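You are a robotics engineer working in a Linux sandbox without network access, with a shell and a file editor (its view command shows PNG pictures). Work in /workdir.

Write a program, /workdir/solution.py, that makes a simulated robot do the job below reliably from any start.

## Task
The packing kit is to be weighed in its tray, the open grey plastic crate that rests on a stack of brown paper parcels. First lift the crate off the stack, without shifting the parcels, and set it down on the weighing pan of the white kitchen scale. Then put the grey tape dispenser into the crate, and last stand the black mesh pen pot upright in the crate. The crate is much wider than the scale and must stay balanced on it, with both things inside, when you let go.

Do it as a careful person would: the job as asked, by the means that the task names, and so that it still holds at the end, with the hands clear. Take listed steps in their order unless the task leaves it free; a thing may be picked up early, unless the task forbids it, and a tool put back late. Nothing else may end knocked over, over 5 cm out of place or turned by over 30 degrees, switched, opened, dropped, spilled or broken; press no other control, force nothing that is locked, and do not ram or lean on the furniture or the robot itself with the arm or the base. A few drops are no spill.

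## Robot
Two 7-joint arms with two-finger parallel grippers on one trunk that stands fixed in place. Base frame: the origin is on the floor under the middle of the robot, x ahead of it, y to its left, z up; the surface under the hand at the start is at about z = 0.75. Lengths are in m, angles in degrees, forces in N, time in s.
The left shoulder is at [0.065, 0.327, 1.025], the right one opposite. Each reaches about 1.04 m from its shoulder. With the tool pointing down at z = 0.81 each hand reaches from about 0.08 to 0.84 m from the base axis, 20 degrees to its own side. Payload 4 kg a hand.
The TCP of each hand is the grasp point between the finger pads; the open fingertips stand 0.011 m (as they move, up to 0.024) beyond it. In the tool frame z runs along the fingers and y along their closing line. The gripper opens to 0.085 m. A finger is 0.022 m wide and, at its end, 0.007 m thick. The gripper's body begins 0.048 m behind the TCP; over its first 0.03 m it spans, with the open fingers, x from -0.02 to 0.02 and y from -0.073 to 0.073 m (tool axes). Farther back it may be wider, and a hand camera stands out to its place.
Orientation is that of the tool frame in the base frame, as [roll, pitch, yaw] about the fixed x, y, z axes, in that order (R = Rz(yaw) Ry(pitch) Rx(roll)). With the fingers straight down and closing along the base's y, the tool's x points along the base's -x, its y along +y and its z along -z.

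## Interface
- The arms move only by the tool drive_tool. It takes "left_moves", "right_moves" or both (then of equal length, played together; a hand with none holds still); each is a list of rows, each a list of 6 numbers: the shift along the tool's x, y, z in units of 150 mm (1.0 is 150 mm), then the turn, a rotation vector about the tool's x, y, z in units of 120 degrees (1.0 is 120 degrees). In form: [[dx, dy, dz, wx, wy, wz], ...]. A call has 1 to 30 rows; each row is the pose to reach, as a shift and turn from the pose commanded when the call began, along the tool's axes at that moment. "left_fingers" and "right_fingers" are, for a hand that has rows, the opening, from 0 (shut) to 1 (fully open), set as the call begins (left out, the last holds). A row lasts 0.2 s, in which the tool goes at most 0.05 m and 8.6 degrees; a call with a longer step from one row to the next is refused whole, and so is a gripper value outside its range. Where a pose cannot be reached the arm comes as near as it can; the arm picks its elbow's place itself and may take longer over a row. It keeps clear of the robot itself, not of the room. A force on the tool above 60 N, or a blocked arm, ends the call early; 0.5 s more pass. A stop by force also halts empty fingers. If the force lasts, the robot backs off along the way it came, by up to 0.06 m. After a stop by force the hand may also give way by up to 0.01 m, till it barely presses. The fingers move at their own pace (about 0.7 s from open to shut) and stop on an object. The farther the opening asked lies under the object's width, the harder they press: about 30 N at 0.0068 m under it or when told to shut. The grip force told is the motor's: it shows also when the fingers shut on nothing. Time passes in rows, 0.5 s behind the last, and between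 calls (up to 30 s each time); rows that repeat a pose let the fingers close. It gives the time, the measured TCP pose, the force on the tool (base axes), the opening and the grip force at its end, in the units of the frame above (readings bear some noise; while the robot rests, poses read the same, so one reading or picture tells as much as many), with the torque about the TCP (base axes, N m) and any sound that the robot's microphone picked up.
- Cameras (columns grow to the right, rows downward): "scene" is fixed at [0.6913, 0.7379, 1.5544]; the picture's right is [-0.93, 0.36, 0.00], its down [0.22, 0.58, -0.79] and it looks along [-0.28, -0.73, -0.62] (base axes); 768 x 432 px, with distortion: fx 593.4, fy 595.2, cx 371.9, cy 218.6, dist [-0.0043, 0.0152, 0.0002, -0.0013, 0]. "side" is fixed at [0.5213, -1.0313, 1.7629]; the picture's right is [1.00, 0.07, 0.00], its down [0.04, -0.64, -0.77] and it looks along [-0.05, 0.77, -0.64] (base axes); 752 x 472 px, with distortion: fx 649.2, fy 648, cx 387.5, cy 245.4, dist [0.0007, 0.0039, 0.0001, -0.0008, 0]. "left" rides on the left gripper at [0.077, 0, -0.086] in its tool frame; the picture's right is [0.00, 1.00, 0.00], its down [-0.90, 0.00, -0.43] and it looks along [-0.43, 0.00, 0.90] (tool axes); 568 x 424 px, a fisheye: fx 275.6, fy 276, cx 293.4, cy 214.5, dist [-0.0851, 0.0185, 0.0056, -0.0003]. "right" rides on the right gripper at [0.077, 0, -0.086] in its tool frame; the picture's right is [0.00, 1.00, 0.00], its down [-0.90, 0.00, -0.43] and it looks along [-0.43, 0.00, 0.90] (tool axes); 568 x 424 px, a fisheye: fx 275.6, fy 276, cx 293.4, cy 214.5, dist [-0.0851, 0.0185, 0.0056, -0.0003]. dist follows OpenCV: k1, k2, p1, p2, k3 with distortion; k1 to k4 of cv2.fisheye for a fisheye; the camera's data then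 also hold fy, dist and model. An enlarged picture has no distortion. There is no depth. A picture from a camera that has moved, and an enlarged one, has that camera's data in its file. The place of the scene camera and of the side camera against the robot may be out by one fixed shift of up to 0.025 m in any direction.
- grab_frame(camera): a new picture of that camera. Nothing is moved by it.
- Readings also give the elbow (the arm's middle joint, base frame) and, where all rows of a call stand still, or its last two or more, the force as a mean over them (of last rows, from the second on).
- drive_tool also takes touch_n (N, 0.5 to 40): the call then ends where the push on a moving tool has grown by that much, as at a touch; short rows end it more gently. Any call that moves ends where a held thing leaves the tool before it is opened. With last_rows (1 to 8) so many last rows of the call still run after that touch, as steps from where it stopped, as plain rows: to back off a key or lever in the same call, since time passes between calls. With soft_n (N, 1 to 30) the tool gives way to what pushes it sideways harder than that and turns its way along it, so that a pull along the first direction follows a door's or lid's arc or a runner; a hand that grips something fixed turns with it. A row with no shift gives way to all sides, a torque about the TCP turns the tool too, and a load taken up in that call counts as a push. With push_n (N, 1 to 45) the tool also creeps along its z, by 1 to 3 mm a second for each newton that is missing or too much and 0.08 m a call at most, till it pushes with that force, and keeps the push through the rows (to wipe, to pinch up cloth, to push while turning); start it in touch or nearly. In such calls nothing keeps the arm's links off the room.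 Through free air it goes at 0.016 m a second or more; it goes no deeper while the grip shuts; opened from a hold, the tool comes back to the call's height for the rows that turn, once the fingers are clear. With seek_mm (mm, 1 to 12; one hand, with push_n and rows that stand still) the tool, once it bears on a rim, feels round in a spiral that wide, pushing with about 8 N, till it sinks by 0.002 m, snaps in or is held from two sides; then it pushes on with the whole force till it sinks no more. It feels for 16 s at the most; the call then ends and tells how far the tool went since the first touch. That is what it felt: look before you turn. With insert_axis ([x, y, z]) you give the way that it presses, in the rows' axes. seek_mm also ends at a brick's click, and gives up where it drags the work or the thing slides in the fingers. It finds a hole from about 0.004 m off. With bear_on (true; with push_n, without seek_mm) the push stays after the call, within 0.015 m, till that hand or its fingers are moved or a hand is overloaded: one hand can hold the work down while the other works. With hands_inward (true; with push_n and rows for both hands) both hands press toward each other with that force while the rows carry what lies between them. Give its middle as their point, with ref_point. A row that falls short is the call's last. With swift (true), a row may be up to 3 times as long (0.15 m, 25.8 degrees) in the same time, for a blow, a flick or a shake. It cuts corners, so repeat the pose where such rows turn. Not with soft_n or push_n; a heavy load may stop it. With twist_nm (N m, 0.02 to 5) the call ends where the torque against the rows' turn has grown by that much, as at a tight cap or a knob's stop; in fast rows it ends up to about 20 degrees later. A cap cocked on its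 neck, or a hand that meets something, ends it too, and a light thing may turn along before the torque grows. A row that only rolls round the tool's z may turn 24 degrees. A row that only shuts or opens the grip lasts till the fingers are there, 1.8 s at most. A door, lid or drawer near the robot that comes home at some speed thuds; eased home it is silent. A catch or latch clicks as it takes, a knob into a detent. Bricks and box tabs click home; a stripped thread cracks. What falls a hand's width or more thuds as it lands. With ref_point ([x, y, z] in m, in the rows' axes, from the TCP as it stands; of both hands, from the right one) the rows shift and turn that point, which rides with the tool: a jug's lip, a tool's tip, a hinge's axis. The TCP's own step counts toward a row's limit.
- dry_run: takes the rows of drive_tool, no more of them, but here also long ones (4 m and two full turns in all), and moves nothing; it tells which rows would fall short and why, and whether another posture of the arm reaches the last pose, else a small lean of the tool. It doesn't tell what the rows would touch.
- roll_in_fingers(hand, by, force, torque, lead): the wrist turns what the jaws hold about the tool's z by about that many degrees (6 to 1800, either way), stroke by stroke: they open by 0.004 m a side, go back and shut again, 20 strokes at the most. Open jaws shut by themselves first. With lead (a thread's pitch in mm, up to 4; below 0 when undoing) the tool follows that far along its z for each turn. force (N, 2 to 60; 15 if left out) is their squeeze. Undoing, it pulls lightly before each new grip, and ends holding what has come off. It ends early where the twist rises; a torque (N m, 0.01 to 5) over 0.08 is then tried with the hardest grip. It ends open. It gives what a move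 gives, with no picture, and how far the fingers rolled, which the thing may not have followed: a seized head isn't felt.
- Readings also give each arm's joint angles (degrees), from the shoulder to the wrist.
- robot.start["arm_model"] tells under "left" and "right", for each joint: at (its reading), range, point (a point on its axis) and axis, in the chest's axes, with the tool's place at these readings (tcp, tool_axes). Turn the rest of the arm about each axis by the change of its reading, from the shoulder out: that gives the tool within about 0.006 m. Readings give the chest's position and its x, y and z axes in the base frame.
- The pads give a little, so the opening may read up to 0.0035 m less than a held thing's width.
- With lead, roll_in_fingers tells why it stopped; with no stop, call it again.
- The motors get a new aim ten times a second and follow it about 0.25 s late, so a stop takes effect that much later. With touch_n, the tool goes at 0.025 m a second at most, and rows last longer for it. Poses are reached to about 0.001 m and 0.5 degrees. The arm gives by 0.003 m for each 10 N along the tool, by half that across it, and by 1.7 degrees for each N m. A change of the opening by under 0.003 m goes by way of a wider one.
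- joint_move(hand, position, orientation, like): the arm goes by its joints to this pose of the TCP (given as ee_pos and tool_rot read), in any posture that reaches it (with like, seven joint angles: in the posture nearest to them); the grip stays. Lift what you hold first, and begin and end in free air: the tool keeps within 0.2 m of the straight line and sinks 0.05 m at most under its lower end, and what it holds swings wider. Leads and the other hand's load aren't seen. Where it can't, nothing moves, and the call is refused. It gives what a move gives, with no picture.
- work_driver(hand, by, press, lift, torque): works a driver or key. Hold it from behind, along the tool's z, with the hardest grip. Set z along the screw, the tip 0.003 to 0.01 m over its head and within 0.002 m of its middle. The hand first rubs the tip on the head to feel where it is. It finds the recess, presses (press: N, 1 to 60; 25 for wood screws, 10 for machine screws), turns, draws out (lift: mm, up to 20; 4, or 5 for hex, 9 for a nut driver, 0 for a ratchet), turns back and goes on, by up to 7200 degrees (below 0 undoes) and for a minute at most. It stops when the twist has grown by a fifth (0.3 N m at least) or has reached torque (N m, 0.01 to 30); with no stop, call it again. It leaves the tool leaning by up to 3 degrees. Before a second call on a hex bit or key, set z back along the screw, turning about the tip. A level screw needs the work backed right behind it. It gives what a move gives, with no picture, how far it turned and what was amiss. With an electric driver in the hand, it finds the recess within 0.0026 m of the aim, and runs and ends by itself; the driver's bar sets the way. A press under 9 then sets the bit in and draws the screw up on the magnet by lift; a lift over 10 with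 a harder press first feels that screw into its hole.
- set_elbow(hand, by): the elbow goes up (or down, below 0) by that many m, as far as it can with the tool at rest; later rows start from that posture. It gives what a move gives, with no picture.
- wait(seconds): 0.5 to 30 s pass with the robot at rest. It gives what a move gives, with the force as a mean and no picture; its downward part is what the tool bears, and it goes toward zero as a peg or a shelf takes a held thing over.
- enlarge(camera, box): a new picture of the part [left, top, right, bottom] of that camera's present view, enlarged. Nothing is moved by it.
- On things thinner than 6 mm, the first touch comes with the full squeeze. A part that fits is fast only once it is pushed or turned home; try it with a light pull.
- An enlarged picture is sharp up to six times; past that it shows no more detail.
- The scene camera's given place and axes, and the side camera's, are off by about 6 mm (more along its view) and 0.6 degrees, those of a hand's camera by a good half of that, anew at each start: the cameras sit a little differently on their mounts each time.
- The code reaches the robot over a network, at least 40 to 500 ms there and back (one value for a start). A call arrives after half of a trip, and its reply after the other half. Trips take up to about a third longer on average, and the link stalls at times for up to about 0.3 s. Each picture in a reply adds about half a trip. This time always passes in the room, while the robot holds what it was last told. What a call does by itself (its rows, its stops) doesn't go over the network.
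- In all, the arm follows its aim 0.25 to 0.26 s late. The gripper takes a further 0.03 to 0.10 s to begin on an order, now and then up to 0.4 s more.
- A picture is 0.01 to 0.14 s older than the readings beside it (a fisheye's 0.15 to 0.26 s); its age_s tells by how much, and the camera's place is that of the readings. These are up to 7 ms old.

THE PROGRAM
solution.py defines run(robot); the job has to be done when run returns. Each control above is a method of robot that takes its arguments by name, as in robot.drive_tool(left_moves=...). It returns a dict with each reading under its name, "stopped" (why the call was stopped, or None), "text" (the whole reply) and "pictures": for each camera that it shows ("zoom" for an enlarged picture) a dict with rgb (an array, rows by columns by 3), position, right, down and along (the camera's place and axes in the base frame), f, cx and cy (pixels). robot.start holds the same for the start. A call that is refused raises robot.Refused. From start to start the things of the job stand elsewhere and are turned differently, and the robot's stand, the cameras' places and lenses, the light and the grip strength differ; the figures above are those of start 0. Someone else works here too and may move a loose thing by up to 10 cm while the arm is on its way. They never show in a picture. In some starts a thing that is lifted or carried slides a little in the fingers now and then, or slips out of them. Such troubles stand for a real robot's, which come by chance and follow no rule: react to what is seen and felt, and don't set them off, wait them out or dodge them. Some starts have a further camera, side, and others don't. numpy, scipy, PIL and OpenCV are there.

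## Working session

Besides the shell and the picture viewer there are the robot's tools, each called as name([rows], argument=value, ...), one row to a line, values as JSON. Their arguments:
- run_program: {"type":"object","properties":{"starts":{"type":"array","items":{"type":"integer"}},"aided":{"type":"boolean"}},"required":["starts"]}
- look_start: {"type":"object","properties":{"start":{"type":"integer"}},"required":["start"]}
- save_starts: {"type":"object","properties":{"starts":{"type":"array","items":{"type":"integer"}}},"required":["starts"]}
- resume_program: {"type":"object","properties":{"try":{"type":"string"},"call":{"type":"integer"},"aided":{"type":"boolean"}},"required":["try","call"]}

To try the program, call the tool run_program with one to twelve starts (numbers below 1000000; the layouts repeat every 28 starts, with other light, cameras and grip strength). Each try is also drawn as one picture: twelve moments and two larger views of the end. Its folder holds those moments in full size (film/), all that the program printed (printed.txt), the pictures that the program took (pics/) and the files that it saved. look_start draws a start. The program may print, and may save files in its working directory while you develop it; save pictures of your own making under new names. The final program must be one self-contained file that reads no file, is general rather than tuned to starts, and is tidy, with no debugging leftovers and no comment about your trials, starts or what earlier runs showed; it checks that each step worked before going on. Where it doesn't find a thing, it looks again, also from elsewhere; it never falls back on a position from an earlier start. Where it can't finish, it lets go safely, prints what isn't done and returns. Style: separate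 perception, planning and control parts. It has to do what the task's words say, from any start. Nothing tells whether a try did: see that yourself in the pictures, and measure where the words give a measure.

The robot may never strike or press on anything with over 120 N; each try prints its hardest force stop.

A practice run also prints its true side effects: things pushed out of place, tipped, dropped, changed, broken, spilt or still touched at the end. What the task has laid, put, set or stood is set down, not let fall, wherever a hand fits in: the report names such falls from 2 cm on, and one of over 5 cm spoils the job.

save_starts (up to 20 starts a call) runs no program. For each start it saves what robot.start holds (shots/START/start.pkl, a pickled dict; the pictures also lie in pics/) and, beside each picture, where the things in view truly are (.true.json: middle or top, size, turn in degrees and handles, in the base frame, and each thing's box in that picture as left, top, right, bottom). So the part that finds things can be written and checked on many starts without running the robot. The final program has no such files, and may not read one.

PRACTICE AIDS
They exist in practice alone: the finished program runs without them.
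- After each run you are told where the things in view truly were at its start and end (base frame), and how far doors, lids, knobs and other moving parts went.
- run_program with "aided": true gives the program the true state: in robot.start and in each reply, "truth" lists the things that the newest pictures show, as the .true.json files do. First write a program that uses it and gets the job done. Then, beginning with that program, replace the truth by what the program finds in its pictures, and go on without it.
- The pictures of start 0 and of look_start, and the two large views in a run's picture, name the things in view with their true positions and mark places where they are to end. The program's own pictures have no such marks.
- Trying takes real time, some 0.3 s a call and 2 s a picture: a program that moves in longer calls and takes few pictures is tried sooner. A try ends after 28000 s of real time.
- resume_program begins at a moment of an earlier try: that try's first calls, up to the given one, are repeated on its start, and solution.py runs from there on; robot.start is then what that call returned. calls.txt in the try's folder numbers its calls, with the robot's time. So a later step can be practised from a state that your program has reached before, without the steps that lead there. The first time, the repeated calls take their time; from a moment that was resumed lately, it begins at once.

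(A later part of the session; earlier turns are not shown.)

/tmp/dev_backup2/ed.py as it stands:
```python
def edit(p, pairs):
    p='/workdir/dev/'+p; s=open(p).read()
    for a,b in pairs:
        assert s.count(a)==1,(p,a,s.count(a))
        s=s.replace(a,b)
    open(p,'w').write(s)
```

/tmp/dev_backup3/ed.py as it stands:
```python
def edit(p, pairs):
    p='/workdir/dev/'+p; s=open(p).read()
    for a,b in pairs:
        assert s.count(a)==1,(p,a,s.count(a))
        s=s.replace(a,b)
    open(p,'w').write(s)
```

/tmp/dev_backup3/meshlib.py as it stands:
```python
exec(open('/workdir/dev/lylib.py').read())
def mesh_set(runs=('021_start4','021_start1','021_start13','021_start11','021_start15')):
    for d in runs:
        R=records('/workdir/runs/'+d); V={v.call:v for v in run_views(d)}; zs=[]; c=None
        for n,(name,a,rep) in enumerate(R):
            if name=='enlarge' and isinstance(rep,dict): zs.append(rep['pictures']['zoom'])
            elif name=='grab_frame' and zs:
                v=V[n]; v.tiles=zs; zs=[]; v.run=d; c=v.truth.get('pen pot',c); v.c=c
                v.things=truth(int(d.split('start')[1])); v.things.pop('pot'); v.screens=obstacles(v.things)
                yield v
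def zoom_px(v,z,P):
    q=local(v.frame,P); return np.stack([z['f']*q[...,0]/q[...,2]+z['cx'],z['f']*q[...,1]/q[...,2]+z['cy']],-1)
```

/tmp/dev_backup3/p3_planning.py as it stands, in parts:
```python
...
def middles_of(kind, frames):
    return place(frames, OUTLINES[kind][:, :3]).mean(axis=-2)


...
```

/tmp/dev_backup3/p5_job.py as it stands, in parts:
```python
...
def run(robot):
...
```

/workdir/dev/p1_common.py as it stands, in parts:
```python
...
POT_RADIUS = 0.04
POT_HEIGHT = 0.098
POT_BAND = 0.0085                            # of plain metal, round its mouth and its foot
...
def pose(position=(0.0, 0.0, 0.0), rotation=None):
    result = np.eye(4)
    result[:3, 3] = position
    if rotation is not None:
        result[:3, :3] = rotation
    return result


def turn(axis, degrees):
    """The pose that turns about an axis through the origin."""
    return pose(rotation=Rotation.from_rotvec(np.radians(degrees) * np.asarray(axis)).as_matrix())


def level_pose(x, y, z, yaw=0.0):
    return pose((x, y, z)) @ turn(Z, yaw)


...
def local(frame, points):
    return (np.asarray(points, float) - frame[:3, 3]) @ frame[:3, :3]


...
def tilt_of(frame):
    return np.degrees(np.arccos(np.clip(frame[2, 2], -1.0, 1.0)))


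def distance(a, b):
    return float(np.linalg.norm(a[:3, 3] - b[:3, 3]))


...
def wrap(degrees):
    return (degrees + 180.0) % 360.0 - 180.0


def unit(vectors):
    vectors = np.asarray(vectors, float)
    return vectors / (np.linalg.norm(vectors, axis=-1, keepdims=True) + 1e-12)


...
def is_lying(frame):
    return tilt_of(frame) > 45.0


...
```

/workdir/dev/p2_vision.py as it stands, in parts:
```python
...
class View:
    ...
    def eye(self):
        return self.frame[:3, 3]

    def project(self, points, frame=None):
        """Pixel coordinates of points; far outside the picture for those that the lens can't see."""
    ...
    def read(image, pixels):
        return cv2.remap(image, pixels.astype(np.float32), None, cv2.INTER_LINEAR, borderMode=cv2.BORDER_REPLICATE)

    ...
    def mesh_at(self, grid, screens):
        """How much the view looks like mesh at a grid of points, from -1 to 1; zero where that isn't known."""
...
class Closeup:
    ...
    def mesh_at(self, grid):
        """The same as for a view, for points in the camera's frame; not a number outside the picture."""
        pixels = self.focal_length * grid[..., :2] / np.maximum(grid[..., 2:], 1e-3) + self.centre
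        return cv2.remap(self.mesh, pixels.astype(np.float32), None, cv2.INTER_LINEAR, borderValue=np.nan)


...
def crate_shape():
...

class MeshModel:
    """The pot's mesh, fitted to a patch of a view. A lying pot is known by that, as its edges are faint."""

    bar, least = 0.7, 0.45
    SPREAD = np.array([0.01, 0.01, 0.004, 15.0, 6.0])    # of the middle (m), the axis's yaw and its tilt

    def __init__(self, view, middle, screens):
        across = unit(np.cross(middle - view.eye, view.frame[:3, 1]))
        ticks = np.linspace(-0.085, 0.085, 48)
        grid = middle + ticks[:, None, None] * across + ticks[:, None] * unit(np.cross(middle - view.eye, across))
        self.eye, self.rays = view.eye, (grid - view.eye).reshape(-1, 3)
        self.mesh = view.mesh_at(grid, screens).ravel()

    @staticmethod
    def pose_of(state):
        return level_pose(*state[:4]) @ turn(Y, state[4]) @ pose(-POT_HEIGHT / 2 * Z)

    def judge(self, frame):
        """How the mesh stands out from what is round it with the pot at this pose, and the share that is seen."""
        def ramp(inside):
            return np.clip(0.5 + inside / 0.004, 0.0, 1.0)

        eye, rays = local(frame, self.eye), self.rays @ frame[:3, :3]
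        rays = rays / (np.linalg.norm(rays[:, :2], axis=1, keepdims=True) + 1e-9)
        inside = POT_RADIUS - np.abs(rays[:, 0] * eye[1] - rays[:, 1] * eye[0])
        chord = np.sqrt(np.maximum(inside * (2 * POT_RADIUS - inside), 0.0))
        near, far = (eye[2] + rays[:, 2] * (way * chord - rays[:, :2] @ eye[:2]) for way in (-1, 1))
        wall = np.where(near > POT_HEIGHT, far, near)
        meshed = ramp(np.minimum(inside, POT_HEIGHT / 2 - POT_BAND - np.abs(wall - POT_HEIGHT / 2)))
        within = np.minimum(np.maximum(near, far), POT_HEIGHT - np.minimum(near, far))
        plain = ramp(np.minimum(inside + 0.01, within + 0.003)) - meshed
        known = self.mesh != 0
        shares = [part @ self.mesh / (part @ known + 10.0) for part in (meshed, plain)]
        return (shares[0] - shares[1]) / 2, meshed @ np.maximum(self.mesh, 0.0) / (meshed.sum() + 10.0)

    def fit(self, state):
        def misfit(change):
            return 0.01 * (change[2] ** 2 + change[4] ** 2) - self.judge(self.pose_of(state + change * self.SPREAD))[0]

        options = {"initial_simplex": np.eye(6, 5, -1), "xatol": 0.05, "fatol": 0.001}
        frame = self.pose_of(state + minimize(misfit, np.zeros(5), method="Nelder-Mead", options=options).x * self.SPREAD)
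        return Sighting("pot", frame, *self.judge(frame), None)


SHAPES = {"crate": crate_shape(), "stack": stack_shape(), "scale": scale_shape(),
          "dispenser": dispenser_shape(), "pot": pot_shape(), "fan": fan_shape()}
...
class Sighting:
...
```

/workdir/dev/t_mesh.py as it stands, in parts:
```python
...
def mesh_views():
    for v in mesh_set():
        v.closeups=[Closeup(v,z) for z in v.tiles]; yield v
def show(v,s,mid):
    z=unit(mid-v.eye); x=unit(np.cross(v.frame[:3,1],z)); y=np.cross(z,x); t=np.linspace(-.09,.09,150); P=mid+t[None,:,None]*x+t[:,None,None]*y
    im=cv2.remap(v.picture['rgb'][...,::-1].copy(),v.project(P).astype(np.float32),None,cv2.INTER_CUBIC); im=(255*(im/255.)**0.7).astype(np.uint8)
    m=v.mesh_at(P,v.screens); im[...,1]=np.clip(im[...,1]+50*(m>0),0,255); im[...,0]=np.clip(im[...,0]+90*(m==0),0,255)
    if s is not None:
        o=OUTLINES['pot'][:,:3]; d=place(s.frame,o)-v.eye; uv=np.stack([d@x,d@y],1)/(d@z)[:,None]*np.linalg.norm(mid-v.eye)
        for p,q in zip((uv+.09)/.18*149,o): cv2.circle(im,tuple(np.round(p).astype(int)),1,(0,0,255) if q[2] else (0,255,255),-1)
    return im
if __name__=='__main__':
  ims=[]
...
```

View /tmp/o.png

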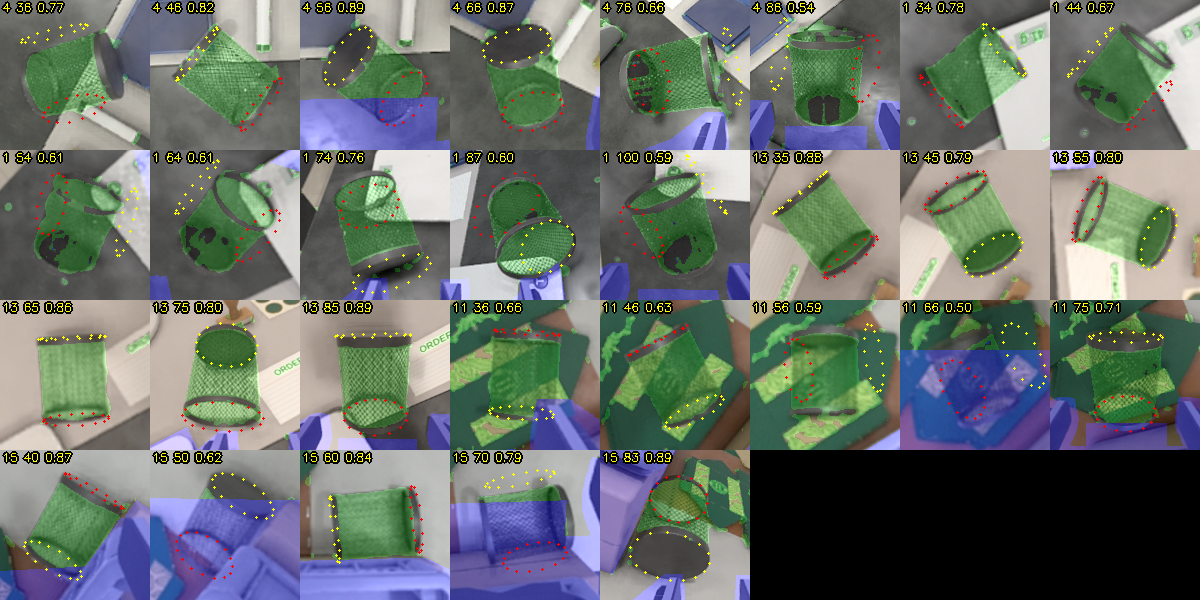

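```bash
cd /workdir/dev; python3 - <<'E'
s=open('/workdir/dev/p2_vision.py').read()
a=s.index('class MeshModel'); b=s.index('SHAPES = {"crate": crate_shape()')
s=s[:a]+'''class MeshModel:
    """The pot's mesh, fitted to the same patch in some views. A lying pot is known by that: its edges are faint.

    A state is x and y of the pot's middle, the height of its support, and the yaw and the tilt of its axis.
    """

    bar, least = 0.62, 0.45
    SPREAD = np.array([0.01, 0.01, 0.004, 15.0, 12.0])

    def __init__(self, views, middle, screens):
        ticks = np.linspace(-0.085, 0.085, 44)
        grids = []
        for view in views:
            across = unit(np.cross(middle - view.eye, view.frame[:3, 1]))
            grids.append(middle + ticks[:, None, None] * across
                         + ticks[:, None] * unit(np.cross(middle - view.eye, across)))
        self.points = np.reshape(grids, (-1, 3))
        self.eyes = np.repeat([view.eye for view in views], ticks.size ** 2, axis=0)
        self.mesh = np.ravel([view.mesh_at(grid, screens) for view, grid in zip(views, grids)])

    @staticmethod
    def pose_of(state):
        x, y, z, yaw, tilt = state
        z += np.abs([np.sin(np.radians(tilt)), np.cos(np.radians(tilt))]) @ (POT_RADIUS, POT_HEIGHT / 2)
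        return level_pose(x, y, z, yaw) @ turn(Y, tilt) @ pose(-POT_HEIGHT / 2 * Z)

    def judge(self, frame):
        """How the mesh stands out from what is round it with the pot at this pose, and the share that is seen."""
        def ramp(inside):
            return np.clip(0.5 + inside / 0.004, 0.0, 1.0)

        (x, y, z), (dx, dy, dz) = local(frame, self.eyes).T, ((self.points - self.eyes) @ frame[:3, :3]).T
        dx, dy, dz = np.array([dx, dy, dz]) / (np.hypot(dx, dy) + 1e-9)
        inside = POT_RADIUS - np.abs(dx * y - dy * x)
        chord = np.sqrt(np.maximum(inside * (2 * POT_RADIUS - inside), 0.0))
        near, far = (z + dz * (way * chord - dx * x - dy * y) for way in (-1, 1))
        wall = np.where(near > POT_HEIGHT, far, near)
        meshed = ramp(np.minimum(inside, POT_HEIGHT / 2 - POT_BAND - np.abs(wall - POT_HEIGHT / 2)))
        within = np.minimum(np.maximum(near, far), POT_HEIGHT - np.minimum(near, far))
        plain = ramp(np.minimum(inside + 0.01, within + 0.003)) - meshed
        # Against the black foot the mesh may not show.
        faint = np.where(far < POT_BAND, np.maximum(self.mesh, 0.5 * np.abs(self.mesh)), self.mesh)
        known = self.mesh != 0
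        shares = meshed @ faint / (meshed @ known + 10.0), plain @ self.mesh / (plain @ known + 10.0)
        return (shares[0] - shares[1]) / 2, meshed @ known / (meshed.sum() + 10.0)

    def fit(self, state):
        def misfit(change):
            return 0.01 * (change[2] ** 2 + change[4] ** 2) - self.judge(self.pose_of(state + change * self.SPREAD))[0]

        options = {"initial_simplex": np.eye(6, 5, -1), "xatol": 0.05, "fatol": 0.001}
        change = minimize(misfit, np.zeros(5), method="Nelder-Mead", options=options).x
        frame = self.pose_of(state + change * self.SPREAD)
        return Sighting("pot", frame, *self.judge(frame), None)


'''+s[b:]
open('/workdir/dev/p2_vision.py','w').write(s)
E
python3 - <<'E'
s=open('/workdir/dev/t_mesh.py').read()
s=s[:s.index("if __name__")]+'''
def solve_all(vs,m0):
    M=MeshModel(vs,m0,vs[0].screens)
    st=[np.array([*m0[:2],0.75,y,90]) for y in range(0,360,45)]+[np.array([*m0[:2],0.75,0,0])]
    return sorted([M.fit(s) for s in st],key=lambda s:-s.score)
AXIS={'4':227,'1':-86,'13':-207,'11':150,'15':-264}
if __name__=='__main__':
  V=list(mesh_views()); from itertools import combinations
  for n in (1,2):
   for vs in combinations(V,n):
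    if len({(v.run,tuple(v.c['centre'])) for v in vs})>1 or (n==2 and any(distance(v.frame,pose(v.c['centre']))<0.3 for v in vs)): continue
    v=vs[0]; mid=np.array(v.c['centre']); t=time.time(); rng=np.random.default_rng(1)
    m0=mid+(*rng.uniform(-.01,.01,2),0); m0[2]=0.79; S=solve_all(vs,m0); s=S[0]
    if s.seen<(0.45 if n==1 else 0.7): continue
    oth=[q for q in S if q.frame[:3,2]@s.frame[:3,2]<0.7]
    e=(middles_of('pot',s.frame)-mid)*1000; yaw=np.degrees(np.arctan2(*s.frame[1::-1,2]))
    print(v.run[9:],[v.call for v in vs],f"{s.score:.2f}/{s.seen:.2f} next {oth[0].score if oth else 0:.2f} err",np.round(e),f"yaw {wrap(yaw-v.c['yaw']):.0f} tilt {tilt_of(s.frame):.0f}/{v.c['tilt']} eye {[round(float(local(s.frame,v.eye)[2]),2) for v in vs]} {time.time()-t:.1f}s")
'''
open('/workdir/dev/t_mesh.py','w').write(s)
E
python3 t_mesh.py
```

```text
4 [36] 0.86/0.98 next 0.84 err [-1. -1.  3.] yaw 89 tilt 96/99 eye [-0.06] 0.5s
4 [46] 0.82/0.98 next 0.82 err [-3. -3.  1.] yaw 91 tilt 96/99 eye [0.01] 0.8s
4 [56] 0.89/0.72 next 0.83 err [-6. -2. -3.] yaw 90 tilt 96/99 eye [-0.15] 0.6s
4 [66] 0.88/0.97 next 0.79 err [-3. -3. -0.] yaw 89 tilt 97/99 eye [-0.21] 0.6s
4 [76] 0.71/0.98 next 0.69 err [ -0. -13.  13.] yaw -81 tilt 101/90 eye [0.07] 0.5s
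4 [86] 0.65/0.98 next 0.64 err [ 8. -7. 12.] yaw -92 tilt 105/90 eye [0.07] 0.5s
1 [34] 0.82/0.98 next 0.82 err [-3. -1.  5.] yaw 109 tilt 103/75 eye [0.04] 0.5s
1 [44] 0.75/0.98 next 0.72 err [0. 0. 4.] yaw -71 tilt 76/75 eye [0.15] 0.6s
1 [54] 0.61/0.98 next 0.60 err [-4. 19. -2.] yaw -150 tilt 94/75 eye [0.13] 0.5s
1 [64] 0.65/0.98 next 0.62 err [-14.  21.  -4.] yaw 18 tilt 83/75 eye [0.13] 0.6s
1 [74] 0.88/0.98 next 0.87 err [ 1. -1.  3.] yaw 109 tilt 107/75 eye [0.11] 0.6s
1 [87] 0.70/0.98 next 0.69 err [-8. 14.  9.] yaw -80 tilt 112/75 eye [0.08] 0.5s
1 [100] 0.66/0.98 next 0.64 err [1. 4. 5.] yaw -67 tilt 98/75 eye [0.07] 0.4s
13 [35] 0.89/0.98 next 0.89 err [ 1. -0.  7.] yaw 90 tilt 84/90 eye [0.03] 0.5s
13 [45] 0.80/0.98 next 0.79 err [-3.  2.  6.] yaw -89 tilt 87/90 eye [0.23] 0.5s
13 [55] 0.81/0.98 next 0.78 err [-2.  2.  4.] yaw -89 tilt 88/90 eye [0.21] 0.5s
13 [65] 0.87/0.98 next 0.87 err [-6.  2.  7.] yaw -89 tilt 85/90 eye [0.05] 0.6s
13 [75] 0.79/0.98 next 0.74 err [-19.   6.  13.] yaw -94 tilt 105/90 eye [0.09] 0.5s
13 [85] 0.89/0.98 next 0.88 err [-3.  2.  2.] yaw 90 tilt 93/90 eye [0.1] 0.6s
11 [36] 0.76/0.94 next 0.73 err [ 8. -2. 13.] yaw 93 tilt 106/90 eye [-0.05] 0.6s
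11 [46] 0.64/0.98 next 0.63 err [-4.  3. -3.] yaw 91 tilt 85/90 eye [0.01] 0.5s
11 [56] 0.62/0.98 next 0.59 err [  1. -21.   4.] yaw 5 tilt 104/90 eye [-0.14] 0.5s
11 [75] 0.71/0.97 next 0.70 err [-4.  2. -1.] yaw 92 tilt 86/90 eye [-0.02] 0.6s
15 [40] 0.88/0.93 next 0.87 err [-0.  4.  9.] yaw -91 tilt 80/90 eye [0.02] 0.5s
15 [60] 0.85/0.97 next 0.82 err [ 1. -3. 10.] yaw -90 tilt 98/90 eye [0.03] 0.8s
15 [83] 0.89/0.97 next 0.73 err [ 1. -0. -1.] yaw -91 tilt 91/90 eye [-0.1] 0.5s
4 [36, 46] 0.84/0.99 next 0.83 err [-3. -2.  1.] yaw 89 tilt 95/99 eye [-0.06, 0.01] 0.7s
4 [36, 56] 0.88/0.88 next 0.83 err [-2. -1.  2.] yaw 90 tilt 97/99 eye [-0.07, -0.16] 0.8s
4 [36, 66] 0.87/0.99 next 0.81 err [-2. -2.  1.] yaw 88 tilt 96/99 eye [-0.06, -0.2] 0.7s
4 [46, 56] 0.87/0.88 next 0.83 err [-4. -2. -1.] yaw 91 tilt 96/99 eye [0.0, -0.15] 0.9s
4 [46, 66] 0.86/0.99 next 0.77 err [-3. -3.  0.] yaw 90 tilt 96/99 eye [0.0, -0.21] 0.8s
4 [56, 66] 0.89/0.85 next 0.78 err [-4. -2.  0.] yaw 90 tilt 97/99 eye [-0.16, -0.21] 1.0s
1 [34, 44] 0.78/0.99 next 0.76 err [-1. -1.  3.] yaw -72 tilt 76/75 eye [0.06, 0.14] 0.7s
1 [34, 54] 0.71/0.99 next 0.58 err [-0.  0.  2.] yaw -72 tilt 76/75 eye [0.06, 0.22] 0.7s
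1 [34, 64] 0.75/0.99 next 0.62 err [-1. -0.  3.] yaw -72 tilt 76/75 eye [0.06, 0.26] 0.6s
1 [44, 54] 0.70/0.99 next 0.60 err [1. 0. 3.] yaw -71 tilt 76/75 eye [0.15, 0.22] 0.7s
1 [44, 64] 0.63/0.99 next 0.63 err [-3.  9. 10.] yaw -70 tilt 69/75 eye [0.17, 0.28] 0.6s
1 [54, 64] 0.58/0.99 next 0.58 err [ -6.  21. -11.] yaw 26 tilt 90/75 eye [-0.05, 0.08] 0.7s
13 [35, 45] 0.85/0.99 next 0.76 err [-3.  1.  8.] yaw -89 tilt 87/90 eye [0.12, 0.23] 0.7s
13 [35, 55] 0.85/0.99 next 0.79 err [-2.  2.  4.] yaw -90 tilt 88/90 eye [0.12, 0.22] 1.0s
13 [35, 65] 0.88/0.99 next 0.88 err [-5.  2.  7.] yaw 91 tilt 94/90 eye [-0.03, 0.06] 1.0s
13 [45, 55] 0.81/0.99 next 0.72 err [-2.  2.  5.] yaw -90 tilt 88/90 eye [0.22, 0.22] 1.0s
13 [45, 65] 0.84/0.99 next 0.76 err [-4.  2.  8.] yaw -89 tilt 88/90 eye [0.22, 0.02] 1.0s
13 [55, 65] 0.84/0.99 next 0.78 err [-3.  3.  4.] yaw -89 tilt 87/90 eye [0.22, 0.03] 0.9s
11 [36, 46] 0.67/0.97 next 0.66 err [ 6. -3.  5.] yaw 89 tilt 102/90 eye [-0.03, -0.07] 0.8s
11 [36, 56] 0.64/0.97 next 0.63 err [ 4. -3.  1.] yaw 87 tilt 101/90 eye [-0.02, 0.04] 1.0s
11 [46, 56] 0.63/0.99 next 0.61 err [-11. -17.   5.] yaw 8 tilt 104/90 eye [-0.11, -0.14] 0.9s
15 [40, 60] 0.86/0.97 next 0.86 err [ 1. -1.  5.] yaw -91 tilt 93/90 eye [-0.05, 0.06] 1.2s
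```

```bash
cd /workdir/dev; python3 - <<'E'
from ed import edit
edit('p2_vision.py',[
('''        self.mesh = np.ravel([view.mesh_at(grid, screens) for view, grid in zip(views, grids)])
''','''        self.mesh = np.ravel([view.mesh_at(grid, screens) for view, grid in zip(views, grids)])
        self.black = np.ravel([self._blackness(view, grid) for view, grid in zip(views, grids)]) * (self.mesh != 0)

    @staticmethod
    def _blackness(view, grid):
        """How near the view's colour at each point is to the patch's darkest grey, from -1 to 1."""
        colours = view.read(view.sharp, view.project(grid))
        paleness = colours[..., 0] - np.percentile(colours[8:-8, 8:-8, 0], 5)
        return np.clip(np.minimum((PAL - paleness) / 0.25, (0.22 - np.hypot(colours[..., 1], colours[..., 2])) / 0.08), -1.0, 1.0)
'''),
('''        known = self.mesh != 0
        shares = meshed @ faint / (meshed @ known + 10.0), plain @ self.mesh / (plain @ known + 10.0)
        return (shares[0] - shares[1]) / 2, meshed @ known / (meshed.sum() + 10.0)
''','''        solid = ramp(np.minimum(np.minimum(inside, within), np.maximum(POT_BAND - np.minimum(near, far), POT_BAND / 2 - np.minimum(*np.abs(np.array([near, far]) - POT_HEIGHT + POT_BAND / 2)))))
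        known = self.mesh != 0
        shares = [part @ signs / (part @ known + 10.0) for part, signs in ((meshed, faint), (plain, -self.mesh), (solid, self.black))]
        return np.dot(shares, WTS), meshed @ known / (meshed.sum() + 10.0)
'''),
("return 0.01 * (change[2] ** 2 + change[4] ** 2) -","return 0.01 * change[2] ** 2 + TP * np.tanh(abs(change[4]) * 2) -"),
("class MeshModel:","PAL=0.6; WTS=(.4,.35,.25); TP=0.025\nclass MeshModel:")])
s=open('t_mesh.py').read()
s=s[:s.index("AXIS=")]+'''
AXIS={('4',137):90,('4',54):-90,('1',-176):-72,('13',-117):-90,('11',60):90,('15',-174):90}
from itertools import combinations
def evaluate(V,verbose=False):
  for n in (1,2):
   R=[]
   for vs in combinations(V,n):
    if len({(v.run,tuple(v.c['centre'])) for v in vs})>1 or (n==2 and any(distance(v.frame,pose(v.c['centre']))<0.3 for v in vs)): continue
    v=vs[0]; mid=np.array(v.c['centre']); rng=np.random.default_rng(1)
    m0=mid+(*rng.uniform(-.01,.01,2),0); m0[2]=0.79; S=solve_all(vs,m0); s=S[0]
    if s.seen<(0.45 if n==1 else 0.7): continue
    ya=lambda q: wrap(np.degrees(np.arctan2(*q.frame[1::-1,2]))-v.c['yaw']-AXIS[v.run[9:],int(v.c['yaw'])])
    good=[q for q in S if abs(ya(q))<20 and is_lying(q.frame)]; bad=[q for q in S if abs(ya(q))>45 or not is_lying(q.frame)]
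    g=good[0] if good else bad[-1]; e=np.linalg.norm(middles_of('pot',g.frame)-mid)*1000
    R.append((g.score,g.score-bad[0].score,e))
    if verbose: print(v.run[9:],[v.call for v in vs],f"{g.score:.2f} margin {R[-1][1]:+.2f} (yaw {ya(bad[0]):.0f}) err {e:.0f} yaw {ya(g):.0f} tilt {tilt_of(g.frame):.0f}/{v.c['tilt']} eye {[round(float(local(g.frame,v.eye)[2]),2) for v in vs]}")
   R=np.array(R); print(n,'score',np.percentile(R[:,0],[0,20,50]).round(2),'margin',np.percentile(R[:,1],[0,10,25,50]).round(3),'wrong',(R[:,1]<0).sum(),len(R),'err',np.percentile(R[:,2],[50,90,100]).round(0),flush=True)
if __name__=='__main__': evaluate(list(mesh_views()),True)
'''
open('t_mesh.py','w').write(s)
E
python3 t_mesh.py
```

```text
4 [36] 0.82 margin -0.02 (yaw 178) err 5 yaw -1 tilt 92/99 eye [-0.04]
4 [46] 0.81 margin -0.02 (yaw -180) err 9 yaw 2 tilt 90/99 eye [0.04]
4 [56] 0.87 margin +0.06 (yaw -176) err 7 yaw 0 tilt 95/99 eye [-0.15]
4 [66] 0.85 margin +0.07 (yaw 175) err 7 yaw 0 tilt 95/99 eye [-0.2]
4 [76] 0.60 margin +0.11 (yaw -174) err 12 yaw 4 tilt 93/90 eye [0.1]
4 [86] 0.58 margin +0.02 (yaw 45) err 18 yaw -1 tilt 93/90 eye [0.1]
1 [34] 0.73 margin +0.03 (yaw -178) err 8 yaw 4 tilt 70/75 eye [0.1]
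1 [44] 0.64 margin +0.05 (yaw -180) err 6 yaw 1 tilt 75/75 eye [0.15]
1 [54] 0.56 margin +0.03 (yaw -173) err 17 yaw 9 tilt 89/75 eye [0.12]
1 [64] 0.56 margin +0.04 (yaw 176) err 10 yaw -4 tilt 103/75 eye [0.1]
1 [74] 0.75 margin +0.03 (yaw -178) err 4 yaw 2 tilt 76/75 eye [-0.02]
1 [87] 0.78 margin +0.18 (yaw -178) err 7 yaw 0 tilt 77/75 eye [0.2]
1 [100] 0.57 margin +0.08 (yaw -157) err 7 yaw 1 tilt 91/75 eye [0.09]
13 [35] 0.80 margin +0.02 (yaw -180) err 2 yaw 0 tilt 91/90 eye [0.1]
13 [45] 0.66 margin +0.08 (yaw 179) err 3 yaw 1 tilt 88/90 eye [0.22]
13 [55] 0.68 margin +0.09 (yaw -176) err 2 yaw 0 tilt 89/90 eye [0.21]
13 [65] 0.77 margin +0.01 (yaw -180) err 3 yaw 0 tilt 90/90 eye [0.01]
13 [75] 0.68 margin +0.14 (yaw 175) err 6 yaw 1 tilt 89/90 eye [0.16]
13 [85] 0.84 margin +0.07 (yaw -180) err 4 yaw 0 tilt 89/90 eye [-0.01]
11 [36] 0.64 margin +0.00 (yaw 179) err 6 yaw -1 tilt 90/90 eye [0.04]
11 [46] 0.56 margin +0.07 (yaw 179) err 8 yaw -1 tilt 90/90 eye [-0.01]
11 [56] 0.55 margin +0.02 (yaw 178) err 4 yaw -2 tilt 93/90 eye [0.1]
11 [75] 0.61 margin +0.07 (yaw -169) err 6 yaw -0 tilt 89/90 eye [-0.03]
15 [40] 0.79 margin +0.00 (yaw 179) err 6 yaw -1 tilt 96/90 eye [0.1]
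15 [60] 0.69 margin -0.02 (yaw 179) err 3 yaw -0 tilt 90/90 eye [0.01]
15 [83] 0.52 margin -0.36 (yaw 179) err 21 yaw 14 tilt 118/90 eye [0.12]
1 score [0.52 0.57 0.68] margin [-0.357 -0.018  0.009  0.036] wrong 4 26 err [ 6. 15. 21.]
4 [36, 46] 0.82 margin -0.01 (yaw 180) err 5 yaw -0 tilt 92/99 eye [-0.04, 0.02]
4 [36, 56] 0.85 margin +0.04 (yaw -179) err 3 yaw -0 tilt 95/99 eye [-0.06, -0.15]
4 [36, 66] 0.83 margin +0.04 (yaw 177) err 9 yaw -1 tilt 90/99 eye [-0.03, -0.17]
4 [46, 56] 0.86 margin +0.04 (yaw -177) err 6 yaw 1 tilt 95/99 eye [0.01, -0.15]
4 [46, 66] 0.85 margin +0.07 (yaw -180) err 6 yaw 0 tilt 94/99 eye [0.01, -0.19]
4 [56, 66] 0.87 margin +0.09 (yaw -179) err 5 yaw 0 tilt 96/99 eye [-0.15, -0.21]
1 [34, 44] 0.67 margin +0.05 (yaw -179) err 2 yaw 0 tilt 73/75 eye [0.07, 0.16]
1 [34, 54] 0.67 margin +0.17 (yaw -169) err 2 yaw 1 tilt 74/75 eye [0.07, 0.23]
1 [34, 64] 0.69 margin +0.23 (yaw 62) err 2 yaw 0 tilt 75/75 eye [0.07, 0.27]
1 [44, 54] 0.64 margin +0.16 (yaw -170) err 3 yaw 1 tilt 75/75 eye [0.15, 0.22]
1 [44, 64] 0.66 margin +0.21 (yaw 180) err 1 yaw 0 tilt 75/75 eye [0.15, 0.27]
1 [54, 64] 0.52 margin +0.02 (yaw 179) err 19 yaw 1 tilt 91/75 eye [0.12, 0.16]
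13 [35, 45] 0.73 margin +0.12 (yaw -180) err 1 yaw 0 tilt 90/90 eye [0.1, 0.21]
13 [35, 55] 0.74 margin +0.10 (yaw -179) err 1 yaw 1 tilt 90/90 eye [0.1, 0.2]
13 [35, 65] 0.79 margin +0.01 (yaw 180) err 3 yaw -0 tilt 91/90 eye [0.1, 0.0]
13 [45, 55] 0.68 margin +0.12 (yaw -179) err 2 yaw 0 tilt 89/90 eye [0.22, 0.21]
13 [45, 65] 0.72 margin +0.10 (yaw 179) err 4 yaw 1 tilt 89/90 eye [0.22, 0.02]
13 [55, 65] 0.72 margin +0.07 (yaw 180) err 3 yaw 0 tilt 90/90 eye [0.2, 0.01]
11 [36, 46] 0.60 margin +0.05 (yaw 179) err 5 yaw -1 tilt 89/90 eye [0.04, -0.01]
11 [36, 56] 0.58 margin +0.00 (yaw 178) err 5 yaw -2 tilt 91/90 eye [0.03, 0.11]
11 [46, 56] 0.54 margin +0.05 (yaw 178) err 5 yaw -1 tilt 90/90 eye [-0.02, 0.12]
15 [40, 60] 0.75 margin -0.00 (yaw 179) err 2 yaw -2 tilt 91/90 eye [0.13, 0.01]
2 score [0.52 0.65 0.72] margin [-0.005  0.002  0.036  0.059] wrong 2 22 err [ 3.  6. 19.]
```

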